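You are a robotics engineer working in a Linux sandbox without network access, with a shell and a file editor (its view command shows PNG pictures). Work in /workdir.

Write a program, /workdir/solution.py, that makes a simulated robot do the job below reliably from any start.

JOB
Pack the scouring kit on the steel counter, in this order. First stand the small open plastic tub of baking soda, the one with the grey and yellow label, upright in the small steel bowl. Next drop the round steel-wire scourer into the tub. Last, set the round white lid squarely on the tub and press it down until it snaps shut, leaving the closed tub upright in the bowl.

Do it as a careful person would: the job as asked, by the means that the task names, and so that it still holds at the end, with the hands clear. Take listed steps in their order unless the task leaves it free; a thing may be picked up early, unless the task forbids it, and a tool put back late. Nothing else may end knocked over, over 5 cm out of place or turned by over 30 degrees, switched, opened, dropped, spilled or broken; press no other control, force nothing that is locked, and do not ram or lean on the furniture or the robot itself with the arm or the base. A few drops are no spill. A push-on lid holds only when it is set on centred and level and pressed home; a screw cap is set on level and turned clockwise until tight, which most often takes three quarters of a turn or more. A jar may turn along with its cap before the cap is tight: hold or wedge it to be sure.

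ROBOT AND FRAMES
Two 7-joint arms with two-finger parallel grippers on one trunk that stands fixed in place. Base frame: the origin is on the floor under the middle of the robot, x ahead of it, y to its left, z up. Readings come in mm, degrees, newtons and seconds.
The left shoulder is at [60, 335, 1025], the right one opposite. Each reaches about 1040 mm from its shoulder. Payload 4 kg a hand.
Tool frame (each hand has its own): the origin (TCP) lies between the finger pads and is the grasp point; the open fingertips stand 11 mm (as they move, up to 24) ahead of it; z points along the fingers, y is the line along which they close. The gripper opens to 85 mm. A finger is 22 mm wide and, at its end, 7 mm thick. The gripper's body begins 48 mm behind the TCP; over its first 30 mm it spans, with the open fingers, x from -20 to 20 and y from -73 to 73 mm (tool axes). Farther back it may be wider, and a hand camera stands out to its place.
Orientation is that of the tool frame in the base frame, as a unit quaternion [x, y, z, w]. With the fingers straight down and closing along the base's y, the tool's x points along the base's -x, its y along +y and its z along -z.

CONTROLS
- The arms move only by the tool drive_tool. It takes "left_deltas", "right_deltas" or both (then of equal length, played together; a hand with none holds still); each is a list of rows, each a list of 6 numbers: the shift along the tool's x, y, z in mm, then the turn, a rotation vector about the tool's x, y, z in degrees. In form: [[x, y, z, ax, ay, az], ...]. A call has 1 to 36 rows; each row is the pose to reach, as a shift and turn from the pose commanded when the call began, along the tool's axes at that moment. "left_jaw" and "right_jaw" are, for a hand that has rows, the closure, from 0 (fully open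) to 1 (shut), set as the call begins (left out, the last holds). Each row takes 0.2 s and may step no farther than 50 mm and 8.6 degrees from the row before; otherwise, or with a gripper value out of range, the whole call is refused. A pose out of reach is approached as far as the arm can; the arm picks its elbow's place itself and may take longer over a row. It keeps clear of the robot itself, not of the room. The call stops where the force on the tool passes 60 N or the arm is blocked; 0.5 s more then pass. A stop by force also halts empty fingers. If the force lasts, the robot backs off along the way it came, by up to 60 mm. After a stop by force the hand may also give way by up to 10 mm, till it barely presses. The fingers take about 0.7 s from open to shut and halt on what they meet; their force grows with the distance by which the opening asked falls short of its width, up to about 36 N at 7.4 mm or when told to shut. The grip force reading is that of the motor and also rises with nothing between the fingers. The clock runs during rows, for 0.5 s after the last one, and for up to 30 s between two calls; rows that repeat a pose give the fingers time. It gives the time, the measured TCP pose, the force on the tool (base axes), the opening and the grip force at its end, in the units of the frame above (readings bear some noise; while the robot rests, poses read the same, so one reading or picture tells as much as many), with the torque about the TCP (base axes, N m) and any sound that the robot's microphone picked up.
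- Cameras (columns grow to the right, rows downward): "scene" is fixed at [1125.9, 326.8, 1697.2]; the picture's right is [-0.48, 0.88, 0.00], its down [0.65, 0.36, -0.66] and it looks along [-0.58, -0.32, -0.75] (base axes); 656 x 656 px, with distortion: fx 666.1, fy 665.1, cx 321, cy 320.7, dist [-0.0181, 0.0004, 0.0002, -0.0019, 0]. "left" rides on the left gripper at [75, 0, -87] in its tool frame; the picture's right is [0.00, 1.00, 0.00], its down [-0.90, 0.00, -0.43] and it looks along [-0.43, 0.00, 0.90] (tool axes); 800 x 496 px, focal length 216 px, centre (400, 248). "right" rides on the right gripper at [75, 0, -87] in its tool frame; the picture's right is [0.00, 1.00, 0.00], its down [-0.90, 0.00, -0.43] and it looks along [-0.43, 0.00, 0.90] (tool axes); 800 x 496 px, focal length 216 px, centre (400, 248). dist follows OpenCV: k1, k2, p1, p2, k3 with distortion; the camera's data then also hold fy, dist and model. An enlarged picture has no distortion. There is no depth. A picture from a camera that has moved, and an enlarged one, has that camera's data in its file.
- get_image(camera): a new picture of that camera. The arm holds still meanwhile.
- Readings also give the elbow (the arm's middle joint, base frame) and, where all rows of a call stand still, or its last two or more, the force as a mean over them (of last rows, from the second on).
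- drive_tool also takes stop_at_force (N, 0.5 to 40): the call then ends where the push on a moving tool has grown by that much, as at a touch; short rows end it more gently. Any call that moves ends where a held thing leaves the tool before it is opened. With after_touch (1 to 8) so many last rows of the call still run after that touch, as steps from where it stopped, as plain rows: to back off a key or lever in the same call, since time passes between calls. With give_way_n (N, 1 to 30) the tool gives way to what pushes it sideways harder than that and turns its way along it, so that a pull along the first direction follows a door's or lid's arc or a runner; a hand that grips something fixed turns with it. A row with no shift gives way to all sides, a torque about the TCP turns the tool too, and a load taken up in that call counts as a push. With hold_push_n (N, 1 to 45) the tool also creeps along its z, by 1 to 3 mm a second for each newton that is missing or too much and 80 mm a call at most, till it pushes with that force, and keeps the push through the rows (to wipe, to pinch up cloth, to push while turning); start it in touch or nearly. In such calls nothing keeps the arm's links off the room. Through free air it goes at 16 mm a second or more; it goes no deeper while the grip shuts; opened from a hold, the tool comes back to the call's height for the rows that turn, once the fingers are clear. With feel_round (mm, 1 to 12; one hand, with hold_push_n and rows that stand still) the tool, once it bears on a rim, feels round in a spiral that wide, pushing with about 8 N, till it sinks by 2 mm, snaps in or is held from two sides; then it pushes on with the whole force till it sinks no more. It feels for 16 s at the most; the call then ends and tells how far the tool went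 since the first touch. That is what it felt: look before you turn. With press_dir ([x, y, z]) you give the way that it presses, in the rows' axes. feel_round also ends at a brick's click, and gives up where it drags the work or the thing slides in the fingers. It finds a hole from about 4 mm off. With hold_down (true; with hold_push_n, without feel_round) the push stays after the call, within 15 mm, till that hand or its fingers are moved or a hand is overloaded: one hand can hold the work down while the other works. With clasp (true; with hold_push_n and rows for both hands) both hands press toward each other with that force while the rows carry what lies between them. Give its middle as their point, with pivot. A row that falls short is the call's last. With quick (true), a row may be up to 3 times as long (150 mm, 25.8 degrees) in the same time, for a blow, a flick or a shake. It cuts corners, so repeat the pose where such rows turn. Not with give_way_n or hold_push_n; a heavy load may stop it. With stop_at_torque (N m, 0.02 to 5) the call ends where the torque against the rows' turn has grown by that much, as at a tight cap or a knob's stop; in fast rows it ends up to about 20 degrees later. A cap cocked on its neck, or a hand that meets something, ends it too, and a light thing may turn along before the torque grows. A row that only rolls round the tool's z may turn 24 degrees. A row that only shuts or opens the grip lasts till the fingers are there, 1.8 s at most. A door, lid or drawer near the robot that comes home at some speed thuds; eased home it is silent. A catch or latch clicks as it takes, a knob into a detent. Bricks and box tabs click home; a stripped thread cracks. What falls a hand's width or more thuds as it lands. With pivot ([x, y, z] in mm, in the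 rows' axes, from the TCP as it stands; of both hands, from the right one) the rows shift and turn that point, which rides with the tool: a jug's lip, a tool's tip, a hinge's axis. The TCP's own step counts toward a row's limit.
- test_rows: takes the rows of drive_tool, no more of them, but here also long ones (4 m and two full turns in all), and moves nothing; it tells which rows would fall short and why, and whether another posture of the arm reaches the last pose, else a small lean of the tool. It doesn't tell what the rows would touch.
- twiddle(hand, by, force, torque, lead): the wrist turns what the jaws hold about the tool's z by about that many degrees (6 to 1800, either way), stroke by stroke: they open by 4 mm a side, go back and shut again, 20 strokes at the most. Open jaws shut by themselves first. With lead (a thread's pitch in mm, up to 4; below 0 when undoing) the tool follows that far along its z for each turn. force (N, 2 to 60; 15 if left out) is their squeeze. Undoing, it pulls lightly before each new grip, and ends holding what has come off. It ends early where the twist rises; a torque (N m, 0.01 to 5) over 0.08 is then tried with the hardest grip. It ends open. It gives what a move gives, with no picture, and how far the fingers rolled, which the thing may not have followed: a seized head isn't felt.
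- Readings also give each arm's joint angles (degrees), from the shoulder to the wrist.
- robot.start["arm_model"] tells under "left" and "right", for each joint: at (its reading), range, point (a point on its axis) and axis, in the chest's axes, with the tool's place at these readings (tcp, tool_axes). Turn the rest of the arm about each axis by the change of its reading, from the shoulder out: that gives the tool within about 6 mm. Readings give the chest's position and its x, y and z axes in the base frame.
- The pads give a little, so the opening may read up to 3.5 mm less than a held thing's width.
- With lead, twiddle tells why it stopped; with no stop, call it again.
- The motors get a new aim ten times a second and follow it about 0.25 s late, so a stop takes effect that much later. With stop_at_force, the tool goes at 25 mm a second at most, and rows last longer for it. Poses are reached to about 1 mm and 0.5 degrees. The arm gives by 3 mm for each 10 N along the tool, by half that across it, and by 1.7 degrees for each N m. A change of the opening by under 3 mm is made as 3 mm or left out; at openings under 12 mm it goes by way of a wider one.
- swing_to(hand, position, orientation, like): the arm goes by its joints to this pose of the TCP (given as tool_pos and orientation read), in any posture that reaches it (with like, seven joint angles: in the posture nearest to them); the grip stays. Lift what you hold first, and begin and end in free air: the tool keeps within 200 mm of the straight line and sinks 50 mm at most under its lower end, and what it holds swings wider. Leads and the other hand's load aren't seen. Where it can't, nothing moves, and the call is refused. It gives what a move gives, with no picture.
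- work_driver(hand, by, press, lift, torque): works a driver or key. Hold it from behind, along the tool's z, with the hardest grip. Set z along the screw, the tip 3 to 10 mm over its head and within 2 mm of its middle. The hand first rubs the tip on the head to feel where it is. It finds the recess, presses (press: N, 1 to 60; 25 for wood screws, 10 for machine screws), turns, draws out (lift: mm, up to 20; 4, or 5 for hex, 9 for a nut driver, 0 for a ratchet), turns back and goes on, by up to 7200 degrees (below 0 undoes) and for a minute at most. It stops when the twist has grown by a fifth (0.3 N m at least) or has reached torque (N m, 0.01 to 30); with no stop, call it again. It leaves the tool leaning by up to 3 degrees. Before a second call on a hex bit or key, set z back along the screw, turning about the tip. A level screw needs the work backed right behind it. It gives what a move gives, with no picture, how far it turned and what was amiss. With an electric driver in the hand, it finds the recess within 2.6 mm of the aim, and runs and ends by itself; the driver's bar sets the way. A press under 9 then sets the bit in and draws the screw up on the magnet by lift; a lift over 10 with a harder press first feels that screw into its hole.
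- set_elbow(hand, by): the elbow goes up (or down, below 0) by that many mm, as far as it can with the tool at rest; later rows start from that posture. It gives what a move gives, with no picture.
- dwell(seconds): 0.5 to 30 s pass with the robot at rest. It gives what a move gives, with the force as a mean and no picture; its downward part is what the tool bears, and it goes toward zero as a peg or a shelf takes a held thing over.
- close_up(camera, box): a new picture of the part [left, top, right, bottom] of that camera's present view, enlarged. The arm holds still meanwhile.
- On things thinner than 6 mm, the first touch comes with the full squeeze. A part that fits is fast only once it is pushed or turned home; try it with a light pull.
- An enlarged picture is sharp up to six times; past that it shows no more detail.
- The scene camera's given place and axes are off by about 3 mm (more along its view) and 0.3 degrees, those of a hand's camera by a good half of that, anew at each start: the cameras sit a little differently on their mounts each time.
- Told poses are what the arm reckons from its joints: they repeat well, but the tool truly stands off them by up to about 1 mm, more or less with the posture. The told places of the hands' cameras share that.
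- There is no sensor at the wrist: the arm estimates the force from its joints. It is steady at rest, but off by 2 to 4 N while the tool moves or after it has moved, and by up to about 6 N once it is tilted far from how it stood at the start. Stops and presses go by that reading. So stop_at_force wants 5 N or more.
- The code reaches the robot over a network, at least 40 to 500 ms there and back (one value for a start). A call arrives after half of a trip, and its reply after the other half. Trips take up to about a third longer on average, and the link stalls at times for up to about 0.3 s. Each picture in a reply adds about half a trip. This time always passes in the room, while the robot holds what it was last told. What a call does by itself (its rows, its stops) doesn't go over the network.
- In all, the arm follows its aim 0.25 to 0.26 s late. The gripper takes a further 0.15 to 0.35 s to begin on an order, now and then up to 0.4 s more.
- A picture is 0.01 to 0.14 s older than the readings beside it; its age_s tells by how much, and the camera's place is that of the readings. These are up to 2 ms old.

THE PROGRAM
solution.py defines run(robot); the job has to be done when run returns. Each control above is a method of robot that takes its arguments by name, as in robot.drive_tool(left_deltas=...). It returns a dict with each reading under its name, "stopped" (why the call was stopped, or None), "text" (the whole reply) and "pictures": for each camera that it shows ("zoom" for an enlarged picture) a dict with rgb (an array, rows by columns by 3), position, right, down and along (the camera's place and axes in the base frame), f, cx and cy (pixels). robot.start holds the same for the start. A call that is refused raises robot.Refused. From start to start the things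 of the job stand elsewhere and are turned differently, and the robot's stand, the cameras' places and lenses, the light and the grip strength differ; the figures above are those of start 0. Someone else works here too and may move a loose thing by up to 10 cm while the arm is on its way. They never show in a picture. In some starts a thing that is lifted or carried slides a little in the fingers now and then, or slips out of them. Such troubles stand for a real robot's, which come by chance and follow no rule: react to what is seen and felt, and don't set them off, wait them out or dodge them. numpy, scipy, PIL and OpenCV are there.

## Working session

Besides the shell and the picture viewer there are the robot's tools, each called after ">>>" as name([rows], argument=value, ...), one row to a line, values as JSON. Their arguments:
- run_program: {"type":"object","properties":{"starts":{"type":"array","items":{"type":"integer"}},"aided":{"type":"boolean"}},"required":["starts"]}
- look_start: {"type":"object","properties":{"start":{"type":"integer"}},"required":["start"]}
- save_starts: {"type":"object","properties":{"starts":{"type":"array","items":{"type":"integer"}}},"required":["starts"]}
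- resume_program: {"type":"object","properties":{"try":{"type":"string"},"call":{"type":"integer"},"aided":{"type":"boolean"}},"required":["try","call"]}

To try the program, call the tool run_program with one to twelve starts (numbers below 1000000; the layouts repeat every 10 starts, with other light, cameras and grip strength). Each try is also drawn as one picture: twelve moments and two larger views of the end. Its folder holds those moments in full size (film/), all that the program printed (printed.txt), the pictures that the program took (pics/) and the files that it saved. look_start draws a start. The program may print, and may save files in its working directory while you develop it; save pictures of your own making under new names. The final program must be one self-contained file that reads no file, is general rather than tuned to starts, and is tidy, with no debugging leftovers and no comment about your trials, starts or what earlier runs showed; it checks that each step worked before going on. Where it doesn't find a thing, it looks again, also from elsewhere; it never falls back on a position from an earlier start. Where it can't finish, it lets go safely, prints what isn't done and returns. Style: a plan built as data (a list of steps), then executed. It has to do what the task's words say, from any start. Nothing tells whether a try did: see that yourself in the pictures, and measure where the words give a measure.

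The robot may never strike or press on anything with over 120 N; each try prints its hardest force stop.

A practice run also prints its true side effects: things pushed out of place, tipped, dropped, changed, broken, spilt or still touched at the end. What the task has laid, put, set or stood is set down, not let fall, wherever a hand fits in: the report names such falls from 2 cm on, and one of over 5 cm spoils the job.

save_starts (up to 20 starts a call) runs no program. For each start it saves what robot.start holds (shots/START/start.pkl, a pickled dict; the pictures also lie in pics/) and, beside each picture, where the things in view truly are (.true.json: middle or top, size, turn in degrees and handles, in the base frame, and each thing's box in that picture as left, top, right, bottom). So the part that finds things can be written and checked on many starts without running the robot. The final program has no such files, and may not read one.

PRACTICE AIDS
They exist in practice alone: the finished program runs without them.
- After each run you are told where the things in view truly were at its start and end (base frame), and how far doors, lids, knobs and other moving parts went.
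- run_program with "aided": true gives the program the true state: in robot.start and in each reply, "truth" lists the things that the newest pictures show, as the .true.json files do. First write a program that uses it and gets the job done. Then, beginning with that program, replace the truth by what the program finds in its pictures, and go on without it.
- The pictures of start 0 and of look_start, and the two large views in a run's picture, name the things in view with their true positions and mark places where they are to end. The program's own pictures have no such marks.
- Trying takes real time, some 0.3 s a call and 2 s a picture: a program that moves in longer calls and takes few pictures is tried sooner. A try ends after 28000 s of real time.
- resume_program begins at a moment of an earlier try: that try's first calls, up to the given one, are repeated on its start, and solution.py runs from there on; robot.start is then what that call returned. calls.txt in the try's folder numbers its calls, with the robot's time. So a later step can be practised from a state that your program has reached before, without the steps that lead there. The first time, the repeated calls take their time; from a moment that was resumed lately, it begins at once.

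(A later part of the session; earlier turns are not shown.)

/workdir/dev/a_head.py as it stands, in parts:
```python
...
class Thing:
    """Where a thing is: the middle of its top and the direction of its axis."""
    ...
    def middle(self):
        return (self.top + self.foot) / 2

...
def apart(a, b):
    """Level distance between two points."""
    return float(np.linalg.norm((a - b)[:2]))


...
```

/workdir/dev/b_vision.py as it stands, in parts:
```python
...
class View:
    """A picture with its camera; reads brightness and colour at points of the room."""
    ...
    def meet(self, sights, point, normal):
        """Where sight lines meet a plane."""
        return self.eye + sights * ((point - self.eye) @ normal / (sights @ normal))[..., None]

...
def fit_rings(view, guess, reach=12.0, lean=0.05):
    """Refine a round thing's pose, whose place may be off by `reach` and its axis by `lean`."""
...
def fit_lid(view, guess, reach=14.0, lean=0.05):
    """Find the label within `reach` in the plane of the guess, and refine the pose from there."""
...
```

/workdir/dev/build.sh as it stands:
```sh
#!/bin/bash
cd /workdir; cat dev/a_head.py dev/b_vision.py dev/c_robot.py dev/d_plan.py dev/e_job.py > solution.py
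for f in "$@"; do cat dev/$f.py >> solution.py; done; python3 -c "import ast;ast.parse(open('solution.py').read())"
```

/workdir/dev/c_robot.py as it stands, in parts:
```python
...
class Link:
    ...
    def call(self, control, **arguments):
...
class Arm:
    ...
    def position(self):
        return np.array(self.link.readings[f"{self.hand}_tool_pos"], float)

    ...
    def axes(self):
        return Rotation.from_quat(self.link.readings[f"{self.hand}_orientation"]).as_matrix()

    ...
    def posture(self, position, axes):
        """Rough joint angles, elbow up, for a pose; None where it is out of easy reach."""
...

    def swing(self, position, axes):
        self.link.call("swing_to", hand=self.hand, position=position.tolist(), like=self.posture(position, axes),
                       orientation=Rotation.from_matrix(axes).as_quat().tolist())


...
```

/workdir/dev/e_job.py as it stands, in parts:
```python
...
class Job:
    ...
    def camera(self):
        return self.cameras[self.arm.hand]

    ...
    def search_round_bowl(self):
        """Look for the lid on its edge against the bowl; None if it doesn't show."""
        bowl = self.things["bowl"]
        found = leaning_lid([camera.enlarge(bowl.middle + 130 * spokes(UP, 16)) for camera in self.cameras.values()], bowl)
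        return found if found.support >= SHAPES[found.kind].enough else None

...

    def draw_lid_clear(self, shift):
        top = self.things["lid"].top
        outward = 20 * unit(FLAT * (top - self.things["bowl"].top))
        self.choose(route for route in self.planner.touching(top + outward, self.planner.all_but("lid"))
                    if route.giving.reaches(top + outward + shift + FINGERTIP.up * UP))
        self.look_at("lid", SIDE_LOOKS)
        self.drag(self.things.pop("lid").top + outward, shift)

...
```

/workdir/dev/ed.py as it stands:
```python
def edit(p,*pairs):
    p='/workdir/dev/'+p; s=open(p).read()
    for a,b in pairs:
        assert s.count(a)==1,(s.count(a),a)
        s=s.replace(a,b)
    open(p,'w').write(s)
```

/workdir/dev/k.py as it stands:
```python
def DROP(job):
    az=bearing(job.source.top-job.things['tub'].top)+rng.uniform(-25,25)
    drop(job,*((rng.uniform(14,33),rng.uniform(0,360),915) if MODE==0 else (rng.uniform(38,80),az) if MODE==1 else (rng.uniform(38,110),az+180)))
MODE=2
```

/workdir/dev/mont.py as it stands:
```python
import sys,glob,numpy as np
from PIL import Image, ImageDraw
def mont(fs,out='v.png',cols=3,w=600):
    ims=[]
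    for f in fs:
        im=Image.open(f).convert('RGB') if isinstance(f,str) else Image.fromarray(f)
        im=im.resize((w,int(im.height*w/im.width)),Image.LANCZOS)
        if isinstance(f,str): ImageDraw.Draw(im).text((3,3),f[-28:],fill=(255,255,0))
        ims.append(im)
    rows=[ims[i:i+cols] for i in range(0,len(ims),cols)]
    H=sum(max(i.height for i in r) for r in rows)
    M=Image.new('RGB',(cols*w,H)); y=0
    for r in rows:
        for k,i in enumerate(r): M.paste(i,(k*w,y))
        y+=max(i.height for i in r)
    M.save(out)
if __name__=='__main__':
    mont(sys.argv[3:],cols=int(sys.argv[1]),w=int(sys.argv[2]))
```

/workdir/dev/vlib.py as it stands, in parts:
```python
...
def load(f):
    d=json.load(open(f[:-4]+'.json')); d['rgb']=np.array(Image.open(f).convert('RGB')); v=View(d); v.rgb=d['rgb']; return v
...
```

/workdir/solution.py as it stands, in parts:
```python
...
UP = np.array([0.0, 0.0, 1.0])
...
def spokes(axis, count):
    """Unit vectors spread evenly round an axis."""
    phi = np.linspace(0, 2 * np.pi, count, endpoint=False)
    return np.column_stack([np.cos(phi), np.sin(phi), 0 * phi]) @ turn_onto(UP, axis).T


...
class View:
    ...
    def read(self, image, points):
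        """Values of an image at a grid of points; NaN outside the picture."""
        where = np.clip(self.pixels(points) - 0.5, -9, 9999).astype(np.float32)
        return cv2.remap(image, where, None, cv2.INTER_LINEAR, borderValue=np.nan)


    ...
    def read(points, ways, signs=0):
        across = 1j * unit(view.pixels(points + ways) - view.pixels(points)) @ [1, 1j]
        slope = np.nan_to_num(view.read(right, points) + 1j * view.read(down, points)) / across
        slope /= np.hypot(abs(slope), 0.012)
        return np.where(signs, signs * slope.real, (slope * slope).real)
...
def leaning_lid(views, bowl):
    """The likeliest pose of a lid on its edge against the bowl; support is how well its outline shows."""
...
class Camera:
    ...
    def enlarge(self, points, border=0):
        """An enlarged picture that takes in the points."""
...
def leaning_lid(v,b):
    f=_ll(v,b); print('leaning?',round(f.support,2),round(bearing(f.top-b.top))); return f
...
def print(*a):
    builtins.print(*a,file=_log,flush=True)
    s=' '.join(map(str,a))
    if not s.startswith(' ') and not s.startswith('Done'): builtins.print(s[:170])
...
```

>>> resume_program(try="049_start53", call=109, aided=true)

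```text
start 53: the program ran to its end; ended at 450 s after 190 calls; force stops 0; side effects: none; picture: runs/092_start53/film.png
truly, at the start (base frame, mm): baking soda tub middle [654.0, -219.0, 847.0], turned -14.0 degrees; small steel bowl middle [810.0, 90.0, 839.0], turned -25.0 degrees; steel scourer middle [670.0, -90.0, 822.0], turned 31.0 degrees; lid middle [513.0, 200.0, 809.0], turned -90.0 degrees
truly, at the end (base frame, mm): baking soda tub middle [805.0, 91.0, 853.0], turned 8.0 degrees; small steel bowl middle [805.0, 91.0, 839.0], turned -25.0 degrees; steel scourer middle [802.0, 91.0, 850.0]
drop 67 155 -> r 106 az 165 ([701.0, 119.0, 809.0], 180) ([804.0, 92.0, 853.0], 1)
leaning? 0.16 -80
Setting the upturned lid right.
righted [712.0, 36.0, 810.0] 179
leaning? 0.19 148
Setting the upturned lid right.
righted [639.0, 14.0, 809.0] 0
pinch 81.6 16.9 -177.0 11.25
DONE
END snap True ('tub', [805.0, 91.0, 853.0], 1) ('bowl', [805.0, 91.0, 839.0], 0) ('lid', [805.0, 92.0, 895.0], 1)
```

>>> resume_program(try="049_start54", call=108, aided=true)

```text
start 54: the program ran to its end; ended at 448 s after 168 calls; force stops 0; side effects: none; picture: runs/093_start54/film.png
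truly, at the start (base frame, mm): baking soda tub middle [693.0, 85.0, 847.0], turned -143.0 degrees; small steel bowl middle [865.0, 295.0, 839.0], turned -118.0 degrees; steel scourer middle [824.0, -186.0, 822.0], turned -128.0 degrees; lid middle [685.0, 250.0, 809.0], turned -90.0 degrees
truly, at the end (base frame, mm): baking soda tub middle [860.0, 295.0, 853.0], turned -141.0 degrees; small steel bowl middle [860.0, 295.0, 839.0], turned -118.0 degrees; steel scourer middle [860.0, 296.0, 870.0]
drop 49 -162 -> r 78 az -164 ([784.0, 274.0, 849.0], 69) ([859.0, 296.0, 853.0], 1)
leaning? 0.74 -168
Tipping the lid off the bowl.
toppled ([713.0, 258.0, 809.0], 180) ([859.0, 296.0, 839.0], 0)
leaning? 0.29 176
Setting the upturned lid right.
righted [658.0, 271.0, 809.0] 0
pinch 82.2 22.0 111.0 33.75
DONE
END snap True ('tub', [860.0, 295.0, 853.0], 0) ('bowl', [860.0, 295.0, 839.0], 0) ('lid', [860.0, 296.0, 895.0], 0)
```

>>> resume_program(try="049_start55", call=109, aided=true)

```text
start 55: the program ran to its end; ended at 428 s after 116 calls; force stops 0; side effects: none; picture: runs/094_start55/film.png
truly, at the start (base frame, mm): baking soda tub middle [620.0, 0.0, 847.0], turned -171.0 degrees; small steel bowl middle [763.0, -36.0, 839.0], turned -91.0 degrees; steel scourer middle [762.0, -475.0, 822.0], turned 82.0 degrees
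truly, at the end (base frame, mm): baking soda tub middle [759.0, -35.0, 853.0], turned -174.0 degrees; small steel bowl middle [759.0, -35.0, 839.0], turned -93.0 degrees; steel scourer middle [760.0, -34.0, 855.0]
drop 69 131 -> r 293 az 98 ([719.0, 255.0, 809.0], 0) ([759.0, -35.0, 853.0], 1)
pinch 77.7 0.4 -152.0 33.75
pinch 77.2 0.4 -151.0 33.75
Trying again to snap the lid onto the tub: the lid was not gripped.
DONE
END snap True ('tub', [759.0, -35.0, 853.0], 1) ('bowl', [759.0, -35.0, 839.0], 0) ('lid', [759.0, -35.0, 895.0], 1)
```

>>> resume_program(try="049_start57", call=134, aided=true)

```text
start 57: the program ran to its end; ended at 671 s after 229 calls; force stops 0; side effects: none; picture: runs/095_start57/film.png
truly, at the start (base frame, mm): baking soda tub middle [827.0, -165.0, 847.0], turned 49.0 degrees; small steel bowl middle [798.0, 170.0, 839.0], turned -80.0 degrees; steel scourer middle [741.0, -327.0, 822.0], turned -34.0 degrees; lid middle [624.0, 300.0, 809.0], turned -90.0 degrees
truly, at the end (base frame, mm): baking soda tub middle [794.0, 172.0, 853.0], turned 70.0 degrees; small steel bowl middle [794.0, 171.0, 839.0], turned -79.0 degrees; steel scourer middle [793.0, 172.0, 864.0]
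drop 73 164 -> r 166 az 164 ([633.0, 218.0, 809.0], 180) ([793.0, 172.0, 853.0], 0)
leaning? 0.22 68
Setting the upturned lid right.
righted [633.0, 218.0, 810.0] 179
leaning? 0.23 68
Setting the upturned lid right.
righted [698.0, 345.0, 811.0] 178
leaning? 0.22 72
Setting the upturned lid right.
righted [684.0, 360.0, 809.0] 0
DONE
END snap True ('tub', [794.0, 172.0, 853.0], 1) ('bowl', [794.0, 171.0, 839.0], 0) ('lid', [794.0, 172.0, 895.0], 1)
```

```bash
cd /workdir/dev; sed -i 's/^MODE=1/MODE=2/' k.py; ./build.sh z_debug qlib lidlib k q15; tail -1 k.py; ls ../runs | tail -3
```

```text
MODE=2
093_start54
094_start55
095_start57
```

>>> resume_program(try="049_start53", call=109, aided=true)

```text
start 53: the program ran to its end; ended at 528 s after 253 calls; force stops 0; side effects: none; picture: runs/096_start53/film.png
truly, at the start (base frame, mm): baking soda tub middle [654.0, -219.0, 847.0], turned -14.0 degrees; small steel bowl middle [810.0, 90.0, 839.0], turned -25.0 degrees; steel scourer middle [670.0, -90.0, 822.0], turned 31.0 degrees; lid middle [513.0, 200.0, 809.0], turned -90.0 degrees
truly, at the end (base frame, mm): baking soda tub middle [805.0, 91.0, 853.0], turned 8.0 degrees; small steel bowl middle [805.0, 91.0, 839.0], turned -25.0 degrees; steel scourer middle [802.0, 91.0, 850.0]
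drop 103 332 -> r 82 az -26 ([878.0, 56.0, 848.0], 64) ([804.0, 92.0, 853.0], 0)
leaning? 0.44 -28
Tipping the lid off the bowl.
toppled ([944.0, 19.0, 809.0], 180) ([804.0, 92.0, 839.0], 0)
leaning? 0.19 152
Drawing the lid into the open.
drawn [-30. -52.   0.] ([914.0, -33.0, 809.0], 180) ([804.0, 92.0, 839.0], 0)
leaning? 0.21 152
Setting the upturned lid right.
righted [918.0, -48.0, 809.0] 0
pinch 79.7 17.2 -93.0 33.75
pinch 77.1 0.1 -97.0 33.75
Trying again to snap the lid onto the tub: the lid was not gripped.
DONE
END snap True ('tub', [805.0, 91.0, 853.0], 1) ('bowl', [805.0, 91.0, 839.0], 0) ('lid', [805.0, 92.0, 895.0], 1)
```

>>> resume_program(try="049_start55", call=109, aided=true)

```text
start 55: the program ran to its end; ended at 455 s after 134 calls; force stops 0; side effects: none; picture: runs/097_start55/film.png
truly, at the start (base frame, mm): baking soda tub middle [620.0, 0.0, 847.0], turned -171.0 degrees; small steel bowl middle [763.0, -36.0, 839.0], turned -91.0 degrees; steel scourer middle [762.0, -475.0, 822.0], turned 82.0 degrees
truly, at the end (base frame, mm): baking soda tub middle [759.0, -35.0, 853.0], turned -174.0 degrees; small steel bowl middle [759.0, -35.0, 839.0], turned -93.0 degrees; steel scourer middle [760.0, -34.0, 855.0]
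drop 57 280 -> lid unseen
leaning? 0.25 116
Setting the upturned lid right.
righted [870.0, -221.0, 809.0] 0
pinch 82.5 20.2 -133.0 11.25
DONE
END snap True ('tub', [759.0, -35.0, 853.0], 1) ('bowl', [759.0, -35.0, 839.0], 0) ('lid', [759.0, -35.0, 895.0], 1)
```

```bash
cd /workdir
cat runs/0[34][0-9]_start*/printed.txt | grep -h "Trying again\|Not done" | sort | uniq -c | sort -rn | cut -c1-170 | head -30
dev/build.sh; awk 'length>120{print FILENAME": "FNR": "length}' solution.py
python3 - <<'E'
import ast,re
s=open('/workdir/solution.py').read(); t=ast.parse(s)
names=set()
for n in ast.walk(t):
    if isinstance(n,(ast.FunctionDef,ast.ClassDef)): names.add(n.name)
    if isinstance(n,ast.Assign):
        for a in n.targets:
            for m in ast.walk(a):
                if isinstance(m,ast.Name): names.add(m.id)
                if isinstance(m,ast.Attribute): names.add(m.attr)
    if isinstance(n,ast.AnnAssign): names.add(n.target.id)
    if isinstance(n,(ast.Import,ast.ImportFrom)):
        for a in n.names: names.add(a.asname or a.name)
print([n for n in sorted(names) if len(re.findall(r'\b'+n+r'\b',s))<2])
E
```

```text
     10 Trying again to stand the tub in the bowl: the tub is not where it was.
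     10 Trying again to drop the scourer into the tub: the scourer is not where it was.
      9 Trying again to stand the tub in the bowl: the left hand was stopped on its way.
      7 Trying again to stand the tub in the bowl: the tub slipped out of the fingers.
      5 Trying again to snap the lid onto the tub: the lid slipped out of the fingers.
      5 Trying again to snap the lid onto the tub: the lid is not where it was.
      4 Trying again to stand the tub in the bowl: the right hand fell short of its aim.
      4 Trying again to stand the tub in the bowl: no hand reaches there.
      4 Trying again to snap the lid onto the tub: the lid was not gripped.
      3 Trying again to stand the tub in the bowl: the right hand was stopped on its way.
      3 Not done (too many tries): stand the tub in the bowl
      3 Not done (too many tries): snap the lid onto the tub
      2 Trying again to stand the tub in the bowl: the bowl is not where it was.
      2 Not done (too many tries): stand the tub in the bowl; drop the scourer into the tub; snap the lid onto the tub
      1 Trying again to snap the lid onto the tub: the tub is not where it was.
      1 Trying again to snap the lid onto the tub: the right hand was stopped on its way.
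      1 Trying again to snap the lid onto the tub: the bowl is not where it was.
      1 Not done (the lid is nowhere to be seen): snap the lid onto the tub
solution.py: 912: 123
[]
```

```bash
cd /workdir; grep -l "the bowl is not where" runs/0[2-9][0-9]_start*/printed.txt; grep -l "snap the lid onto the tub: the tub is not where" runs/*/printed.txt; python3 - <<'E'
from dev.ed import edit
edit('e_job.py',('''        found = leaning_lid([camera.enlarge(bowl.middle + 130 * spokes(UP, 16)) for camera in self.cameras.values()], bowl)
''','''        surroundings = bowl.middle + 130 * spokes(UP, 16)
        found = leaning_lid([camera.enlarge(surroundings) for camera in self.cameras.values()], bowl)
'''),('''    def draw_lid_clear(self, shift):
''','''    def draw_lid_clear(self, shift):
        """Drag a lid that lies flat in a cramped spot to where the hand can take it."""
'''))
E
dev/build.sh; awk 'length>120{print FILENAME": "FNR": "length}' solution.py; wc -l solution.py; grep -n "truth\|debug\|open(" solution.py
```

```text
runs/030_start36/printed.txt
runs/030_start37/printed.txt
runs/046_start42/printed.txt
runs/022_start23/printed.txt
runs/030_start37/printed.txt
1441 solution.py
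```

>>> run_program(starts=[100,101,102,103,104,105,106,107,108,109,110,111], aided=false)

```text
start 100: the program ran to its end; ended at 313 s after 173 calls; force stops 0; side effects: none; picture: runs/098_start100/film.png
truly, at the start (base frame, mm): baking soda tub middle [787.0, -154.0, 847.0], turned -60.0 degrees; small steel bowl middle [851.0, 103.0, 839.0], turned -41.0 degrees; steel scourer middle [667.0, -2.0, 822.0], turned 145.0 degrees
truly, at the end (base frame, mm): baking soda tub middle [846.0, 99.0, 853.0], turned -38.0 degrees; small steel bowl middle [846.0, 99.0, 839.0], turned -42.0 degrees; steel scourer middle [848.0, 99.0, 848.0]
Done: stand the tub in the bowl.
Done: drop the scourer into the tub.
Trying again to snap the lid onto the tub: the lid slipped out of the fingers.
Done: snap the lid onto the tub.

start 101: the program ran to its end; ended at 222 s after 142 calls; force stops 0; side effects: none; picture: runs/098_start101/film.png
truly, at the start (base frame, mm): baking soda tub middle [802.0, -23.0, 847.0], turned -34.0 degrees; small steel bowl middle [534.0, 158.0, 839.0], turned -38.0 degrees; steel scourer middle [649.0, -311.0, 822.0], turned 45.0 degrees
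truly, at the end (base frame, mm): baking soda tub middle [530.0, 154.0, 853.0], turned -35.0 degrees; small steel bowl middle [530.0, 154.0, 839.0], turned -38.0 degrees; steel scourer middle [528.0, 153.0, 850.0]
Done: stand the tub in the bowl.
Done: drop the scourer into the tub.
Done: snap the lid onto the tub.

start 102: the program ran to its end; ended at 231 s after 136 calls; force stops 0; side effects: none; picture: runs/098_start102/film.png
truly, at the start (base frame, mm): baking soda tub middle [797.0, -9.0, 847.0], turned -98.0 degrees; small steel bowl middle [808.0, 171.0, 839.0], turned 39.0 degrees; steel scourer middle [540.0, -329.0, 822.0], turned 13.0 degrees
truly, at the end (base frame, mm): baking soda tub middle [803.0, 173.0, 853.0], turned -98.0 degrees; small steel bowl middle [803.0, 173.0, 839.0], turned 39.0 degrees; steel scourer middle [803.0, 173.0, 856.0]
Done: stand the tub in the bowl.
Done: drop the scourer into the tub.
Trying again to snap the lid onto the tub: swing_to was refused: it found no way there; nothing moved.
Done: snap the lid onto the tub.

start 103: the program ran to its end; ended at 204 s after 133 calls; force stops 0; side effects: none; picture: runs/098_start103/film.png
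truly, at the start (base frame, mm): baking soda tub middle [654.0, -219.0, 847.0], turned -14.0 degrees; small steel bowl middle [810.0, 90.0, 839.0], turned -25.0 degrees; steel scourer middle [670.0, -90.0, 822.0], turned 31.0 degrees; lid middle [513.0, 200.0, 809.0], turned -90.0 degrees
truly, at the end (base frame, mm): baking soda tub middle [807.0, 90.0, 853.0], turned 7.0 degrees; small steel bowl middle [807.0, 90.0, 839.0], turned -26.0 degrees; steel scourer middle [807.0, 89.0, 868.0]
Done: stand the tub in the bowl.
Done: drop the scourer into the tub.
Done: snap the lid onto the tub.

start 104: the program ran to its end; ended at 258 s after 141 calls; force stops 0; side effects: none; picture: runs/098_start104/film.png
truly, at the start (base frame, mm): baking soda tub middle [693.0, 85.0, 847.0], turned -143.0 degrees; small steel bowl middle [865.0, 295.0, 839.0], turned -118.0 degrees; steel scourer middle [824.0, -186.0, 822.0], turned -128.0 degrees
truly, at the end (base frame, mm): baking soda tub middle [862.0, 296.0, 853.0], turned -141.0 degrees; small steel bowl middle [862.0, 296.0, 839.0], turned -116.0 degrees; steel scourer middle [863.0, 296.0, 868.0]
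Done: stand the tub in the bowl.
Done: drop the scourer into the tub.
Done: snap the lid onto the tub.

start 105: the program ran to its end; ended at 322 s after 168 calls; force stops 0; side effects: none; picture: runs/098_start105/film.png
truly, at the start (base frame, mm): baking soda tub middle [620.0, 0.0, 847.0], turned -171.0 degrees; small steel bowl middle [763.0, -36.0, 839.0], turned -91.0 degrees; steel scourer middle [762.0, -475.0, 822.0], turned 82.0 degrees; lid middle [668.0, 200.0, 809.0], turned -90.0 degrees
truly, at the end (base frame, mm): baking soda tub middle [759.0, -35.0, 853.0], turned -173.0 degrees; small steel bowl middle [759.0, -35.0, 839.0], turned -93.0 degrees; steel scourer middle [758.0, -35.0, 858.0]
Done: stand the tub in the bowl.
Done: drop the scourer into the tub.
Trying again to snap the lid onto the tub: the lid slipped out of the fingers.
Done: snap the lid onto the tub.

start 106: the program ran to its end; ended at 332 s after 190 calls; force stops 0; side effects: none; picture: runs/098_start106/film.png
truly, at the start (base frame, mm): baking soda tub middle [968.0, -35.0, 847.0], turned -25.0 degrees; small steel bowl middle [771.0, 132.0, 839.0], turned -29.0 degrees; steel scourer middle [814.0, -54.0, 822.0], turned 29.0 degrees
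truly, at the end (base frame, mm): baking soda tub middle [770.0, 131.0, 853.0], turned -1.0 degrees; small steel bowl middle [770.0, 132.0, 839.0], turned -28.0 degrees; steel scourer middle [769.0, 131.0, 849.0]
Done: stand the tub in the bowl.
Trying again to drop the scourer into the tub: the scourer is not where it was.
Done: drop the scourer into the tub.
Trying again to snap the lid onto the tub: swing_to was refused: it found no way there; nothing moved.
Trying again to snap the lid onto the tub: the lid was not gripped.
Done: snap the lid onto the tub.

start 107: the program ran to its end; ended at 386 s after 234 calls; force stops 0; side effects: none; picture: runs/098_start107/film.png
truly, at the start (base frame, mm): baking soda tub middle [827.0, -165.0, 847.0], turned 50.0 degrees; small steel bowl middle [798.0, 170.0, 839.0], turned -80.0 degrees; steel scourer middle [741.0, -327.0, 822.0], turned -33.0 degrees
truly, at the end (base frame, mm): baking soda tub middle [795.0, 170.0, 853.0], turned -66.0 degrees; small steel bowl middle [795.0, 170.0, 839.0], turned -80.0 degrees; steel scourer middle [798.0, 171.0, 851.0]
Trying again to stand the tub in the bowl: the tub slipped out of the fingers.
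Setting the fallen tub right.
Done: stand the tub in the bowl.
Trying again to drop the scourer into the tub: the scourer is not where it was.
Done: drop the scourer into the tub.
Done: snap the lid onto the tub.

start 108: the program ran to its end; ended at 452 s after 264 calls; force stops 0; side effects: none; picture: runs/098_start108/film.png
truly, at the start (base frame, mm): baking soda tub middle [712.0, -172.0, 847.0], turned 130.0 degrees; small steel bowl middle [762.0, 263.0, 839.0], turned -17.0 degrees; steel scourer middle [421.0, -304.0, 822.0], turned 135.0 degrees; lid middle [518.0, 250.0, 809.0], turned -90.0 degrees
truly, at the end (base frame, mm): baking soda tub middle [758.0, 265.0, 853.0], turned 134.0 degrees; small steel bowl middle [758.0, 265.0, 839.0], turned -15.0 degrees; steel scourer middle [759.0, 265.0, 867.0]
Trying again to stand the tub in the bowl: the tub slipped out of the fingers.
Setting the fallen tub right.
Done: stand the tub in the bowl.
Done: drop the scourer into the tub.
Trying again to snap the lid onto the tub: the lid slipped out of the fingers.
Trying again to snap the lid onto the tub: the lid slipped out of the fingers.
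Done: snap the lid onto the tub.

start 109: the program ran to its end; ended at 359 s after 217 calls; force stops 0; side effects: none; picture: runs/098_start109/film.png
truly, at the start (base frame, mm): baking soda tub middle [731.0, -91.0, 847.0], turned -61.0 degrees; small steel bowl middle [928.0, 161.0, 839.0], turned 102.0 degrees; steel scourer middle [853.0, -106.0, 822.0], turned -32.0 degrees; lid middle [639.0, 250.0, 809.0], turned -90.0 degrees
truly, at the end (base frame, mm): baking soda tub middle [923.0, 163.0, 853.0], turned 3.0 degrees; small steel bowl middle [923.0, 164.0, 839.0], turned 103.0 degrees; steel scourer middle [921.0, 165.0, 852.0]
Trying again to stand the tub in the bowl: the tub slipped out of the fingers.
Setting the fallen tub right.
Done: stand the tub in the bowl.
Done: drop the scourer into the tub.
Done: snap the lid onto the tub.

start 110: the program ran to its end; ended at 213 s after 136 calls; force stops 0; side effects: none; picture: runs/098_start110/film.png
truly, at the start (base frame, mm): baking soda tub middle [787.0, -154.0, 847.0], turned -60.0 degrees; small steel bowl middle [851.0, 103.0, 839.0], turned -41.0 degrees; steel scourer middle [667.0, -2.0, 822.0], turned 145.0 degrees
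truly, at the end (base frame, mm): baking soda tub middle [848.0, 100.0, 853.0], turned -39.0 degrees; small steel bowl middle [849.0, 100.0, 839.0], turned -43.0 degrees; steel scourer middle [849.0, 100.0, 864.0]
Done: stand the tub in the bowl.
Done: drop the scourer into the tub.
Done: snap the lid onto the tub.

start 111: the program ran to its end; ended at 476 s after 236 calls; force stops 0; side effects: none; picture: runs/098_start111/film.png
truly, at the start (base frame, mm): baking soda tub middle [802.0, -23.0, 847.0], turned -34.0 degrees; small steel bowl middle [534.0, 158.0, 839.0], turned -38.0 degrees; steel scourer middle [649.0, -311.0, 822.0], turned 45.0 degrees; lid middle [600.0, 334.0, 809.0], turned -90.0 degrees
truly, at the end (base frame, mm): baking soda tub middle [533.0, 156.0, 853.0], turned 0.0 degrees; small steel bowl middle [533.0, 156.0, 839.0], turned -38.0 degrees; steel scourer middle [530.0, 154.0, 851.0]
Trying again to stand the tub in the bowl: the tub slipped out of the fingers.
Setting the fallen tub right.
Done: stand the tub in the bowl.
Done: drop the scourer into the tub.
Trying again to snap the lid onto the tub: the lid slipped out of the fingers.
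Done: snap the lid onto the tub.
```

```bash
cd /workdir; cp solution.py dev/solution_098.py
ls runs/098_start102 runs/098_start102/film; ls runs/098_start102/pics | tail -5; tail -5 runs/098_start102/calls.txt | cut -c1-200; grep -c snap runs/098_start*/calls.txt; grep -n -i -B4 -A6 "refus" runs/098_start102/calls.txt runs/098_start106/calls.txt | cut -c1-260
```

```text
runs/098_start102:
calls.txt
film
film.png
pics
printed.txt
solution.py

runs/098_start102/film:
00_0s.png
01_19s.png
02_35s.png
03_46s.png
04_62s.png
05_82s.png
06_103s.png
07_124s.png
08_148s.png
09_168s.png
10_199s.png
11_231s.png
152_zoom.png
161_zoom.json
161_zoom.png
163_zoom.json
163_zoom.png
131 224.8 s close_up
132 225.9 s drive_tool
133 226.1 s close_up
134 227.8 s drive_tool
135 230.9 s swing_to
runs/098_start100/calls.txt:0
runs/098_start101/calls.txt:0
runs/098_start102/calls.txt:0
runs/098_start103/calls.txt:0
runs/098_start104/calls.txt:0
runs/098_start105/calls.txt:0
runs/098_start106/calls.txt:0
runs/098_start107/calls.txt:0
runs/098_start108/calls.txt:0
runs/098_start109/calls.txt:0
runs/098_start110/calls.txt:0
runs/098_start111/calls.txt:0
```

```bash
cd /workdir; sed -n '85,136p' runs/098_start102/calls.txt | tr '\n' ';' | cut -c1-1800; echo; ls runs/098_start102/pics | grep png | tr '\n' ' '; echo
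python3 - <<'E'
import glob,sys
sys.path.insert(0,'dev')
from mont import mont
fs=[sorted(glob.glob(d+'/pics/*_zoom.png'))[-1] for d in sorted(glob.glob('runs/098_start*'))]
mont(fs,out='v.png',cols=4,w=380)
E
```

```text
85 141.7 s close_up;86 143.8 s drive_tool;87 147.7 s swing_to;88 147.9 s test_rows;89 148.9 s drive_tool;90 150.0 s drive_tool;91 157.0 s drive_tool;92 157.2 s close_up;93 160.3 s drive_tool;94 160.5 s close_up;95 161.8 s drive_tool;96 167.8 s drive_tool;97 168.0 s close_up;98 170.1 s drive_tool;99 170.3 s close_up;100 174.3 s drive_tool;101 175.4 s drive_tool;102 176.5 s drive_tool;103 179.4 s drive_tool;104 179.6 s close_up;105 182.9 s drive_tool;106 183.2 s close_up;107 185.7 s drive_tool;108 185.9 s close_up;109 186.3 s close_up;110 189.0 s drive_tool;111 190.4 s drive_tool;112 191.6 s drive_tool;113 193.7 s drive_tool;114 195.2 s drive_tool;115 196.2 s drive_tool;116 197.3 s drive_tool;117 198.9 s drive_tool;118 200.1 s drive_tool;119 201.2 s drive_tool;120 206.1 s swing_to;121 206.2 s test_rows;122 211.2 s drive_tool;123 211.4 s close_up;124 212.5 s drive_tool;125 213.7 s drive_tool;126 216.2 s drive_tool;127 218.5 s drive_tool;128 220.4 s drive_tool;129 221.8 s drive_tool;130 224.5 s drive_tool;131 224.8 s close_up;132 225.9 s drive_tool;133 226.1 s close_up;134 227.8 s drive_tool;135 230.9 s swing_to;

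000_left.png 000_right.png 000_scene.png 005_left.png 006_right.png 007_scene.png 008_zoom.png 009_zoom.png 010_zoom.png 012_zoom.png 013_zoom.png 014_zoom.png 025_zoom.png 027_zoom.png 031_zoom.png 034_zoom.png 036_zoom.png 042_zoom.png 045_zoom.png 048_zoom.png 049_zoom.png 061_zoom.png 063_zoom.png 069_zoom.png 072_zoom.png 076_zoom.png 078_zoom.png 083_zoom.png 087_zoom.png 095_zoom.png 096_zoom.png 105_zoom.png 106_zoom.png 115_zoom.png 117_zoom.png 121_zoom.png 123_zoom.png 129_zoom.png 131_zoom.png 133_zoom.png 134_zoom.png 152_zoom.png 161_zoom.png 163_zoom.png 
```

View /workdir/v.png

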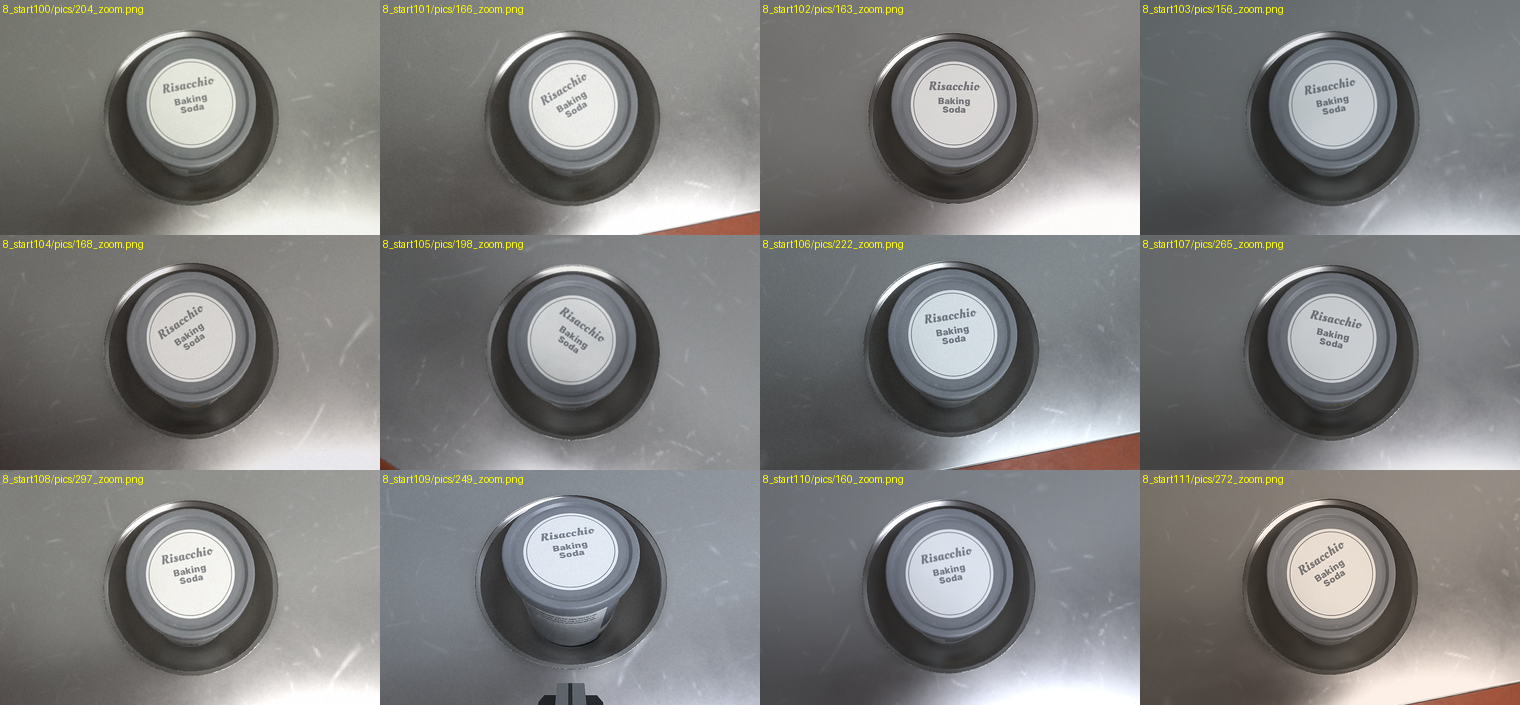

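```bash
cd /workdir; python3 - <<'E'
from dev.ed import edit
edit('c_robot.py',('''    def swing(self, position, axes):
        self.link.call("swing_to", hand=self.hand, position=position.tolist(), like=self.posture(position, axes),
                       orientation=Rotation.from_matrix(axes).as_quat().tolist())
''','''    def swing(self, position, axes, tries=4):
        """Go to a pose by the joints, asking again where no way is found."""
        try:
            self.link.call("swing_to", hand=self.hand, position=position.tolist(), like=self.posture(position, axes),
                           orientation=Rotation.from_matrix(axes).as_quat().tolist())
        except Setback:
            if tries == 1:
                raise
            self.swing(position, axes, tries - 1)
'''))
E
dev/build.sh
cat > dev/endcheck.py <<'E'
"""usage: endcheck.py RUNPREFIX : lid pose and bowl pose from the last close-up of each try; montage to v.png"""
import sys,glob,json,numpy as np
from PIL import Image
sys.path.insert(0,'/workdir/dev'); from mont import mont
ns={}; exec(open('/workdir/dev/a_head.py').read()+open('/workdir/dev/b_vision.py').read(),ns); globals().update(ns)
fs=[]
for d in sorted(glob.glob(f'/workdir/runs/{sys.argv[1]}_start*')):
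    f=sorted(glob.glob(d+'/pics/*_zoom.png'))[-1]; fs.append(f)
    p=json.load(open(f[:-3]+'json')); p['rgb']=np.array(Image.open(f).convert('RGB')); v=View(p)
    sight=v.axes[2]+v.axes[0]*(v.size[0]/2-v.middle[0])/v.focal[0]+v.axes[1]*(v.size[1]/2-v.middle[1])/v.focal[1]
    c=v.meet(sight,np.array([0,0,873.]),UP)
    b=fit_rings(v,Thing('bowl',c),reach=16.); l=fit_lid(v,Thing('lid',b.top+26*UP),reach=20.,lean=8.)
    print(d[-12:],f'lid lean {l.lean:.1f} off bowl {apart(l.top,b.top):.1f} over bowl rim {l.top[2]-b.top[2]:.1f} support {l.support:.2f}/{b.support:.2f}')
mont(fs,out='/workdir/v.png',cols=6,w=250)
E
python3 dev/endcheck.py 098
```

```text
098_start100 lid lean 0.4 off bowl 1.1 over bowl rim 24.6 support 1.00/1.00
098_start101 lid lean 1.0 off bowl 1.1 over bowl rim 24.6 support 1.00/0.97
098_start102 lid lean 0.5 off bowl 1.3 over bowl rim 24.0 support 1.00/1.00
098_start103 lid lean 0.3 off bowl 1.2 over bowl rim 24.5 support 1.00/1.00
098_start104 lid lean 0.4 off bowl 0.8 over bowl rim 24.4 support 1.00/1.00
098_start105 lid lean 1.4 off bowl 1.0 over bowl rim 24.7 support 1.00/0.94
098_start106 lid lean 1.4 off bowl 1.9 over bowl rim 24.0 support 1.00/0.99
098_start107 lid lean 0.5 off bowl 1.4 over bowl rim 24.4 support 1.00/1.00
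098_start108 lid lean 0.1 off bowl 1.1 over bowl rim 24.4 support 1.00/1.00
098_start109 lid lean 6.5 off bowl 7.8 over bowl rim 23.5 support 1.00/0.84
098_start110 lid lean 1.3 off bowl 1.1 over bowl rim 24.4 support 1.00/1.00
098_start111 lid lean 1.4 off bowl 1.1 over bowl rim 23.8 support 1.00/1.00
```

>>> run_program(starts=[112,113,114,115,116,117,118,119,120,121,122,123], aided=false)

```text
start 112: the program ran to its end; ended at 262 s after 139 calls; force stops 0; side effects: none; picture: runs/099_start112/film.png
truly, at the start (base frame, mm): baking soda tub middle [797.0, -9.0, 847.0], turned -98.0 degrees; small steel bowl middle [808.0, 171.0, 839.0], turned 39.0 degrees; steel scourer middle [540.0, -329.0, 822.0], turned 13.0 degrees
truly, at the end (base frame, mm): baking soda tub middle [799.0, 172.0, 853.0], turned -97.0 degrees; small steel bowl middle [799.0, 172.0, 839.0], turned 40.0 degrees; steel scourer middle [799.0, 172.0, 862.0]
Done: stand the tub in the bowl.
Done: drop the scourer into the tub.
Done: snap the lid onto the tub.

start 113: the program ran to its end; ended at 251 s after 134 calls; force stops 0; side effects: none; picture: runs/099_start113/film.png
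truly, at the start (base frame, mm): baking soda tub middle [654.0, -219.0, 847.0], turned -14.0 degrees; small steel bowl middle [810.0, 90.0, 839.0], turned -25.0 degrees; steel scourer middle [670.0, -90.0, 822.0], turned 31.0 degrees; lid middle [513.0, 200.0, 809.0], turned -90.0 degrees
truly, at the end (base frame, mm): baking soda tub middle [806.0, 91.0, 853.0], turned 7.0 degrees; small steel bowl middle [806.0, 91.0, 839.0], turned -25.0 degrees; steel scourer middle [806.0, 91.0, 869.0]
Done: stand the tub in the bowl.
Done: drop the scourer into the tub.
Done: snap the lid onto the tub.

start 114: the program ran to its end; ended at 269 s after 157 calls; force stops 0; side effects: none; picture: runs/099_start114/film.png
truly, at the start (base frame, mm): baking soda tub middle [693.0, 85.0, 847.0], turned -143.0 degrees; small steel bowl middle [865.0, 295.0, 839.0], turned -118.0 degrees; steel scourer middle [824.0, -186.0, 822.0], turned -128.0 degrees; lid middle [685.0, 250.0, 809.0], turned -90.0 degrees
truly, at the end (base frame, mm): baking soda tub middle [863.0, 296.0, 853.0], turned -141.0 degrees; small steel bowl middle [863.0, 296.0, 839.0], turned -117.0 degrees; steel scourer middle [863.0, 296.0, 870.0]
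Done: stand the tub in the bowl.
Done: drop the scourer into the tub.
Trying again to snap the lid onto the tub: the lid slipped out of the fingers.
Done: snap the lid onto the tub.

start 115: the program ran to its end; ended at 578 s after 330 calls; force stops 0; side effects: tub/cap was dropped, not set down; picture: runs/099_start115/film.png
truly, at the start (base frame, mm): baking soda tub middle [620.0, 0.0, 847.0], turned -171.0 degrees; small steel bowl middle [763.0, -36.0, 839.0], turned -91.0 degrees; steel scourer middle [762.0, -475.0, 822.0], turned 82.0 degrees; lid middle [668.0, 200.0, 809.0], turned -90.0 degrees
truly, at the end (base frame, mm): baking soda tub middle [759.0, -38.0, 853.0], turned -171.0 degrees; small steel bowl middle [759.0, -38.0, 839.0], turned -91.0 degrees; steel scourer middle [758.0, -38.0, 865.0]
Done: stand the tub in the bowl.
Done: drop the scourer into the tub.
Trying again to snap the lid onto the tub: the lid slipped out of the fingers.
Trying again to snap the lid onto the tub: the lid slipped out of the fingers.
Trying again to snap the lid onto the tub: the lid slipped out of the fingers.
Setting the upturned lid right.
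Setting the upturned lid right.
Done: snap the lid onto the tub.

start 116: the program ran to its end; ended at 232 s after 132 calls; force stops 0; side effects: none; picture: runs/099_start116/film.png
truly, at the start (base frame, mm): baking soda tub middle [968.0, -35.0, 847.0], turned -25.0 degrees; small steel bowl middle [771.0, 132.0, 839.0], turned -29.0 degrees; steel scourer middle [814.0, -54.0, 822.0], turned 29.0 degrees
truly, at the end (base frame, mm): baking soda tub middle [770.0, 131.0, 853.0], turned -2.0 degrees; small steel bowl middle [770.0, 131.0, 839.0], turned -28.0 degrees; steel scourer middle [769.0, 131.0, 869.0]
Done: stand the tub in the bowl.
Done: drop the scourer into the tub.
Done: snap the lid onto the tub.

start 117: the program ran to its end; ended at 263 s after 155 calls; force stops 0; side effects: none; picture: runs/099_start117/film.png
truly, at the start (base frame, mm): baking soda tub middle [827.0, -165.0, 847.0], turned 49.0 degrees; small steel bowl middle [798.0, 170.0, 839.0], turned -80.0 degrees; steel scourer middle [741.0, -327.0, 822.0], turned -34.0 degrees
truly, at the end (base frame, mm): baking soda tub middle [793.0, 170.0, 853.0], turned 72.0 degrees; small steel bowl middle [793.0, 170.0, 839.0], turned -80.0 degrees; steel scourer middle [793.0, 171.0, 854.0]
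Done: stand the tub in the bowl.
Trying again to drop the scourer into the tub: the scourer is not where it was.
Done: drop the scourer into the tub.
Done: snap the lid onto the tub.

start 118: the program ran to its end; ended at 632 s after 317 calls; force stops 0; side effects: none; picture: runs/099_start118/film.png
truly, at the start (base frame, mm): baking soda tub middle [712.0, -172.0, 847.0], turned 130.0 degrees; small steel bowl middle [762.0, 263.0, 839.0], turned -17.0 degrees; steel scourer middle [421.0, -304.0, 822.0], turned 135.0 degrees; lid middle [518.0, 250.0, 809.0], turned -90.0 degrees
truly, at the end (base frame, mm): baking soda tub middle [753.0, 281.0, 853.0], turned 157.0 degrees; small steel bowl middle [753.0, 281.0, 839.0], turned -1.0 degrees; steel scourer middle [753.0, 281.0, 870.0]
Trying again to stand the tub in the bowl: the left hand was stopped on its way.
Done: stand the tub in the bowl.
Done: drop the scourer into the tub.
Trying again to snap the lid onto the tub: the lid was not gripped.
Trying again to snap the lid onto the tub: the lid slipped out of the fingers.
Setting the upturned lid right.
Trying again to snap the lid onto the tub: the lid slipped out of the fingers.
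Done: snap the lid onto the tub.

start 119: the program ran to its end; ended at 201 s after 122 calls; force stops 0; side effects: tub tipped; picture: runs/099_start119/film.png
truly, at the start (base frame, mm): baking soda tub middle [731.0, -91.0, 847.0], turned -61.0 degrees; small steel bowl middle [928.0, 161.0, 839.0], turned 102.0 degrees; steel scourer middle [853.0, -106.0, 822.0], turned -32.0 degrees; lid middle [639.0, 250.0, 809.0], turned -90.0 degrees
truly, at the end (base frame, mm): baking soda tub middle [400.0, 1.0, 40.0], turned 156.0 degrees; small steel bowl middle [928.0, 161.0, 839.0], turned 102.0 degrees; steel scourer middle [853.0, -106.0, 822.0], turned -32.0 degrees
Trying again to stand the tub in the bowl: the tub slipped out of the fingers.
Not done (the tub is nowhere to be seen): stand the tub in the bowl; drop the scourer into the tub; snap the lid onto the tub

start 120: the program ran to its end; ended at 238 s after 136 calls; force stops 0; side effects: none; picture: runs/099_start120/film.png
truly, at the start (base frame, mm): baking soda tub middle [787.0, -154.0, 847.0], turned -60.0 degrees; small steel bowl middle [851.0, 103.0, 839.0], turned -41.0 degrees; steel scourer middle [667.0, -2.0, 822.0], turned 145.0 degrees
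truly, at the end (base frame, mm): baking soda tub middle [848.0, 99.0, 853.0], turned -38.0 degrees; small steel bowl middle [848.0, 99.0, 839.0], turned -42.0 degrees; steel scourer middle [850.0, 97.0, 851.0]
Done: stand the tub in the bowl.
Done: drop the scourer into the tub.
Done: snap the lid onto the tub.

start 121: the program ran to its end; ended at 266 s after 143 calls; force stops 0; side effects: none; picture: runs/099_start121/film.png
truly, at the start (base frame, mm): baking soda tub middle [802.0, -23.0, 847.0], turned -35.0 degrees; small steel bowl middle [534.0, 158.0, 839.0], turned -38.0 degrees; steel scourer middle [649.0, -311.0, 822.0], turned 45.0 degrees; lid middle [600.0, 334.0, 809.0], turned -90.0 degrees
truly, at the end (base frame, mm): baking soda tub middle [531.0, 155.0, 853.0], turned -35.0 degrees; small steel bowl middle [531.0, 155.0, 839.0], turned -39.0 degrees; steel scourer middle [530.0, 154.0, 871.0]
Done: stand the tub in the bowl.
Done: drop the scourer into the tub.
Done: snap the lid onto the tub.

start 122: the program ran to its end; ended at 282 s after 154 calls; force stops 0; side effects: none; picture: runs/099_start122/film.png
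truly, at the start (base frame, mm): baking soda tub middle [797.0, -9.0, 847.0], turned -98.0 degrees; small steel bowl middle [808.0, 171.0, 839.0], turned 39.0 degrees; steel scourer middle [540.0, -329.0, 822.0], turned 13.0 degrees; lid middle [539.0, 300.0, 809.0], turned -90.0 degrees
truly, at the end (base frame, mm): baking soda tub middle [803.0, 172.0, 853.0], turned -96.0 degrees; small steel bowl middle [803.0, 172.0, 839.0], turned 40.0 degrees; steel scourer middle [803.0, 172.0, 870.0]
Done: stand the tub in the bowl.
Trying again to drop the scourer into the tub: the scourer is not where it was.
Done: drop the scourer into the tub.
Done: snap the lid onto the tub.

start 123: the program ran to its end; ended at 241 s after 133 calls; force stops 0; side effects: none; picture: runs/099_start123/film.png
truly, at the start (base frame, mm): baking soda tub middle [654.0, -219.0, 847.0], turned -14.0 degrees; small steel bowl middle [810.0, 90.0, 839.0], turned -25.0 degrees; steel scourer middle [670.0, -90.0, 822.0], turned 31.0 degrees; lid middle [513.0, 200.0, 809.0], turned -90.0 degrees; bench scraper middle [576.0, -628.0, 816.0], turned 176.0 degrees; plastic sheet middle [536.0, -725.0, 794.0], its own corners [[400.0, -563.0, 744.0], [427.0, -859.0, 715.0], [731.0, -883.0, 820.0], [759.0, -584.0, 811.0]], 63% lying open
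truly, at the end (base frame, mm): baking soda tub middle [807.0, 91.0, 853.0], turned 9.0 degrees; small steel bowl middle [807.0, 91.0, 839.0], turned -24.0 degrees; steel scourer middle [806.0, 91.0, 855.0]
Done: stand the tub in the bowl.
Done: drop the scourer into the tub.
Done: snap the lid onto the tub.
```

```bash
cd /workdir; cp solution.py dev/solution_099.py
sed -n '14,50p' runs/099_start119/calls.txt | tr '\n' ';'; echo; ls runs/099_start119/pics | grep png | head -30 | tr '\n' ' '
```

```text
14 32.3 s test_rows;15 33.2 s drive_tool;16 34.2 s drive_tool;17 40.3 s drive_tool;18 40.5 s close_up;19 43.9 s drive_tool;20 44.0 s close_up;21 45.3 s drive_tool;22 48.1 s drive_tool;23 48.3 s close_up;24 51.1 s drive_tool;25 51.3 s close_up;26 54.7 s drive_tool;27 54.9 s close_up;28 56.1 s drive_tool;29 57.8 s drive_tool;30 58.9 s drive_tool;31 61.0 s drive_tool;32 61.2 s close_up;33 63.8 s drive_tool;34 67.4 s swing_to;35 70.4 s swing_to;36 70.5 s get_image;37 70.8 s get_image;38 71.1 s get_image;39 71.6 s close_up;40 72.1 s close_up;41 72.5 s close_up;42 72.9 s close_up;43 73.3 s close_up;44 73.8 s close_up;45 74.2 s close_up;46 74.7 s close_up;47 75.2 s close_up;48 75.6 s close_up;49 76.1 s close_up;50 76.6 s close_up;
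000_left.png 000_right.png 000_scene.png 005_left.png 006_right.png 007_scene.png 008_zoom.png 009_zoom.png 010_zoom.png 012_zoom.png 013_zoom.png 014_zoom.png 023_zoom.png 025_zoom.png 029_zoom.png 031_zoom.png 034_zoom.png 040_zoom.png 045_left.png 046_right.png 047_scene.png 048_zoom.png 049_zoom.png 050_zoom.png 051_zoom.png 052_zoom.png 053_zoom.png 054_zoom.png 055_zoom.png 056_zoom.png 
```

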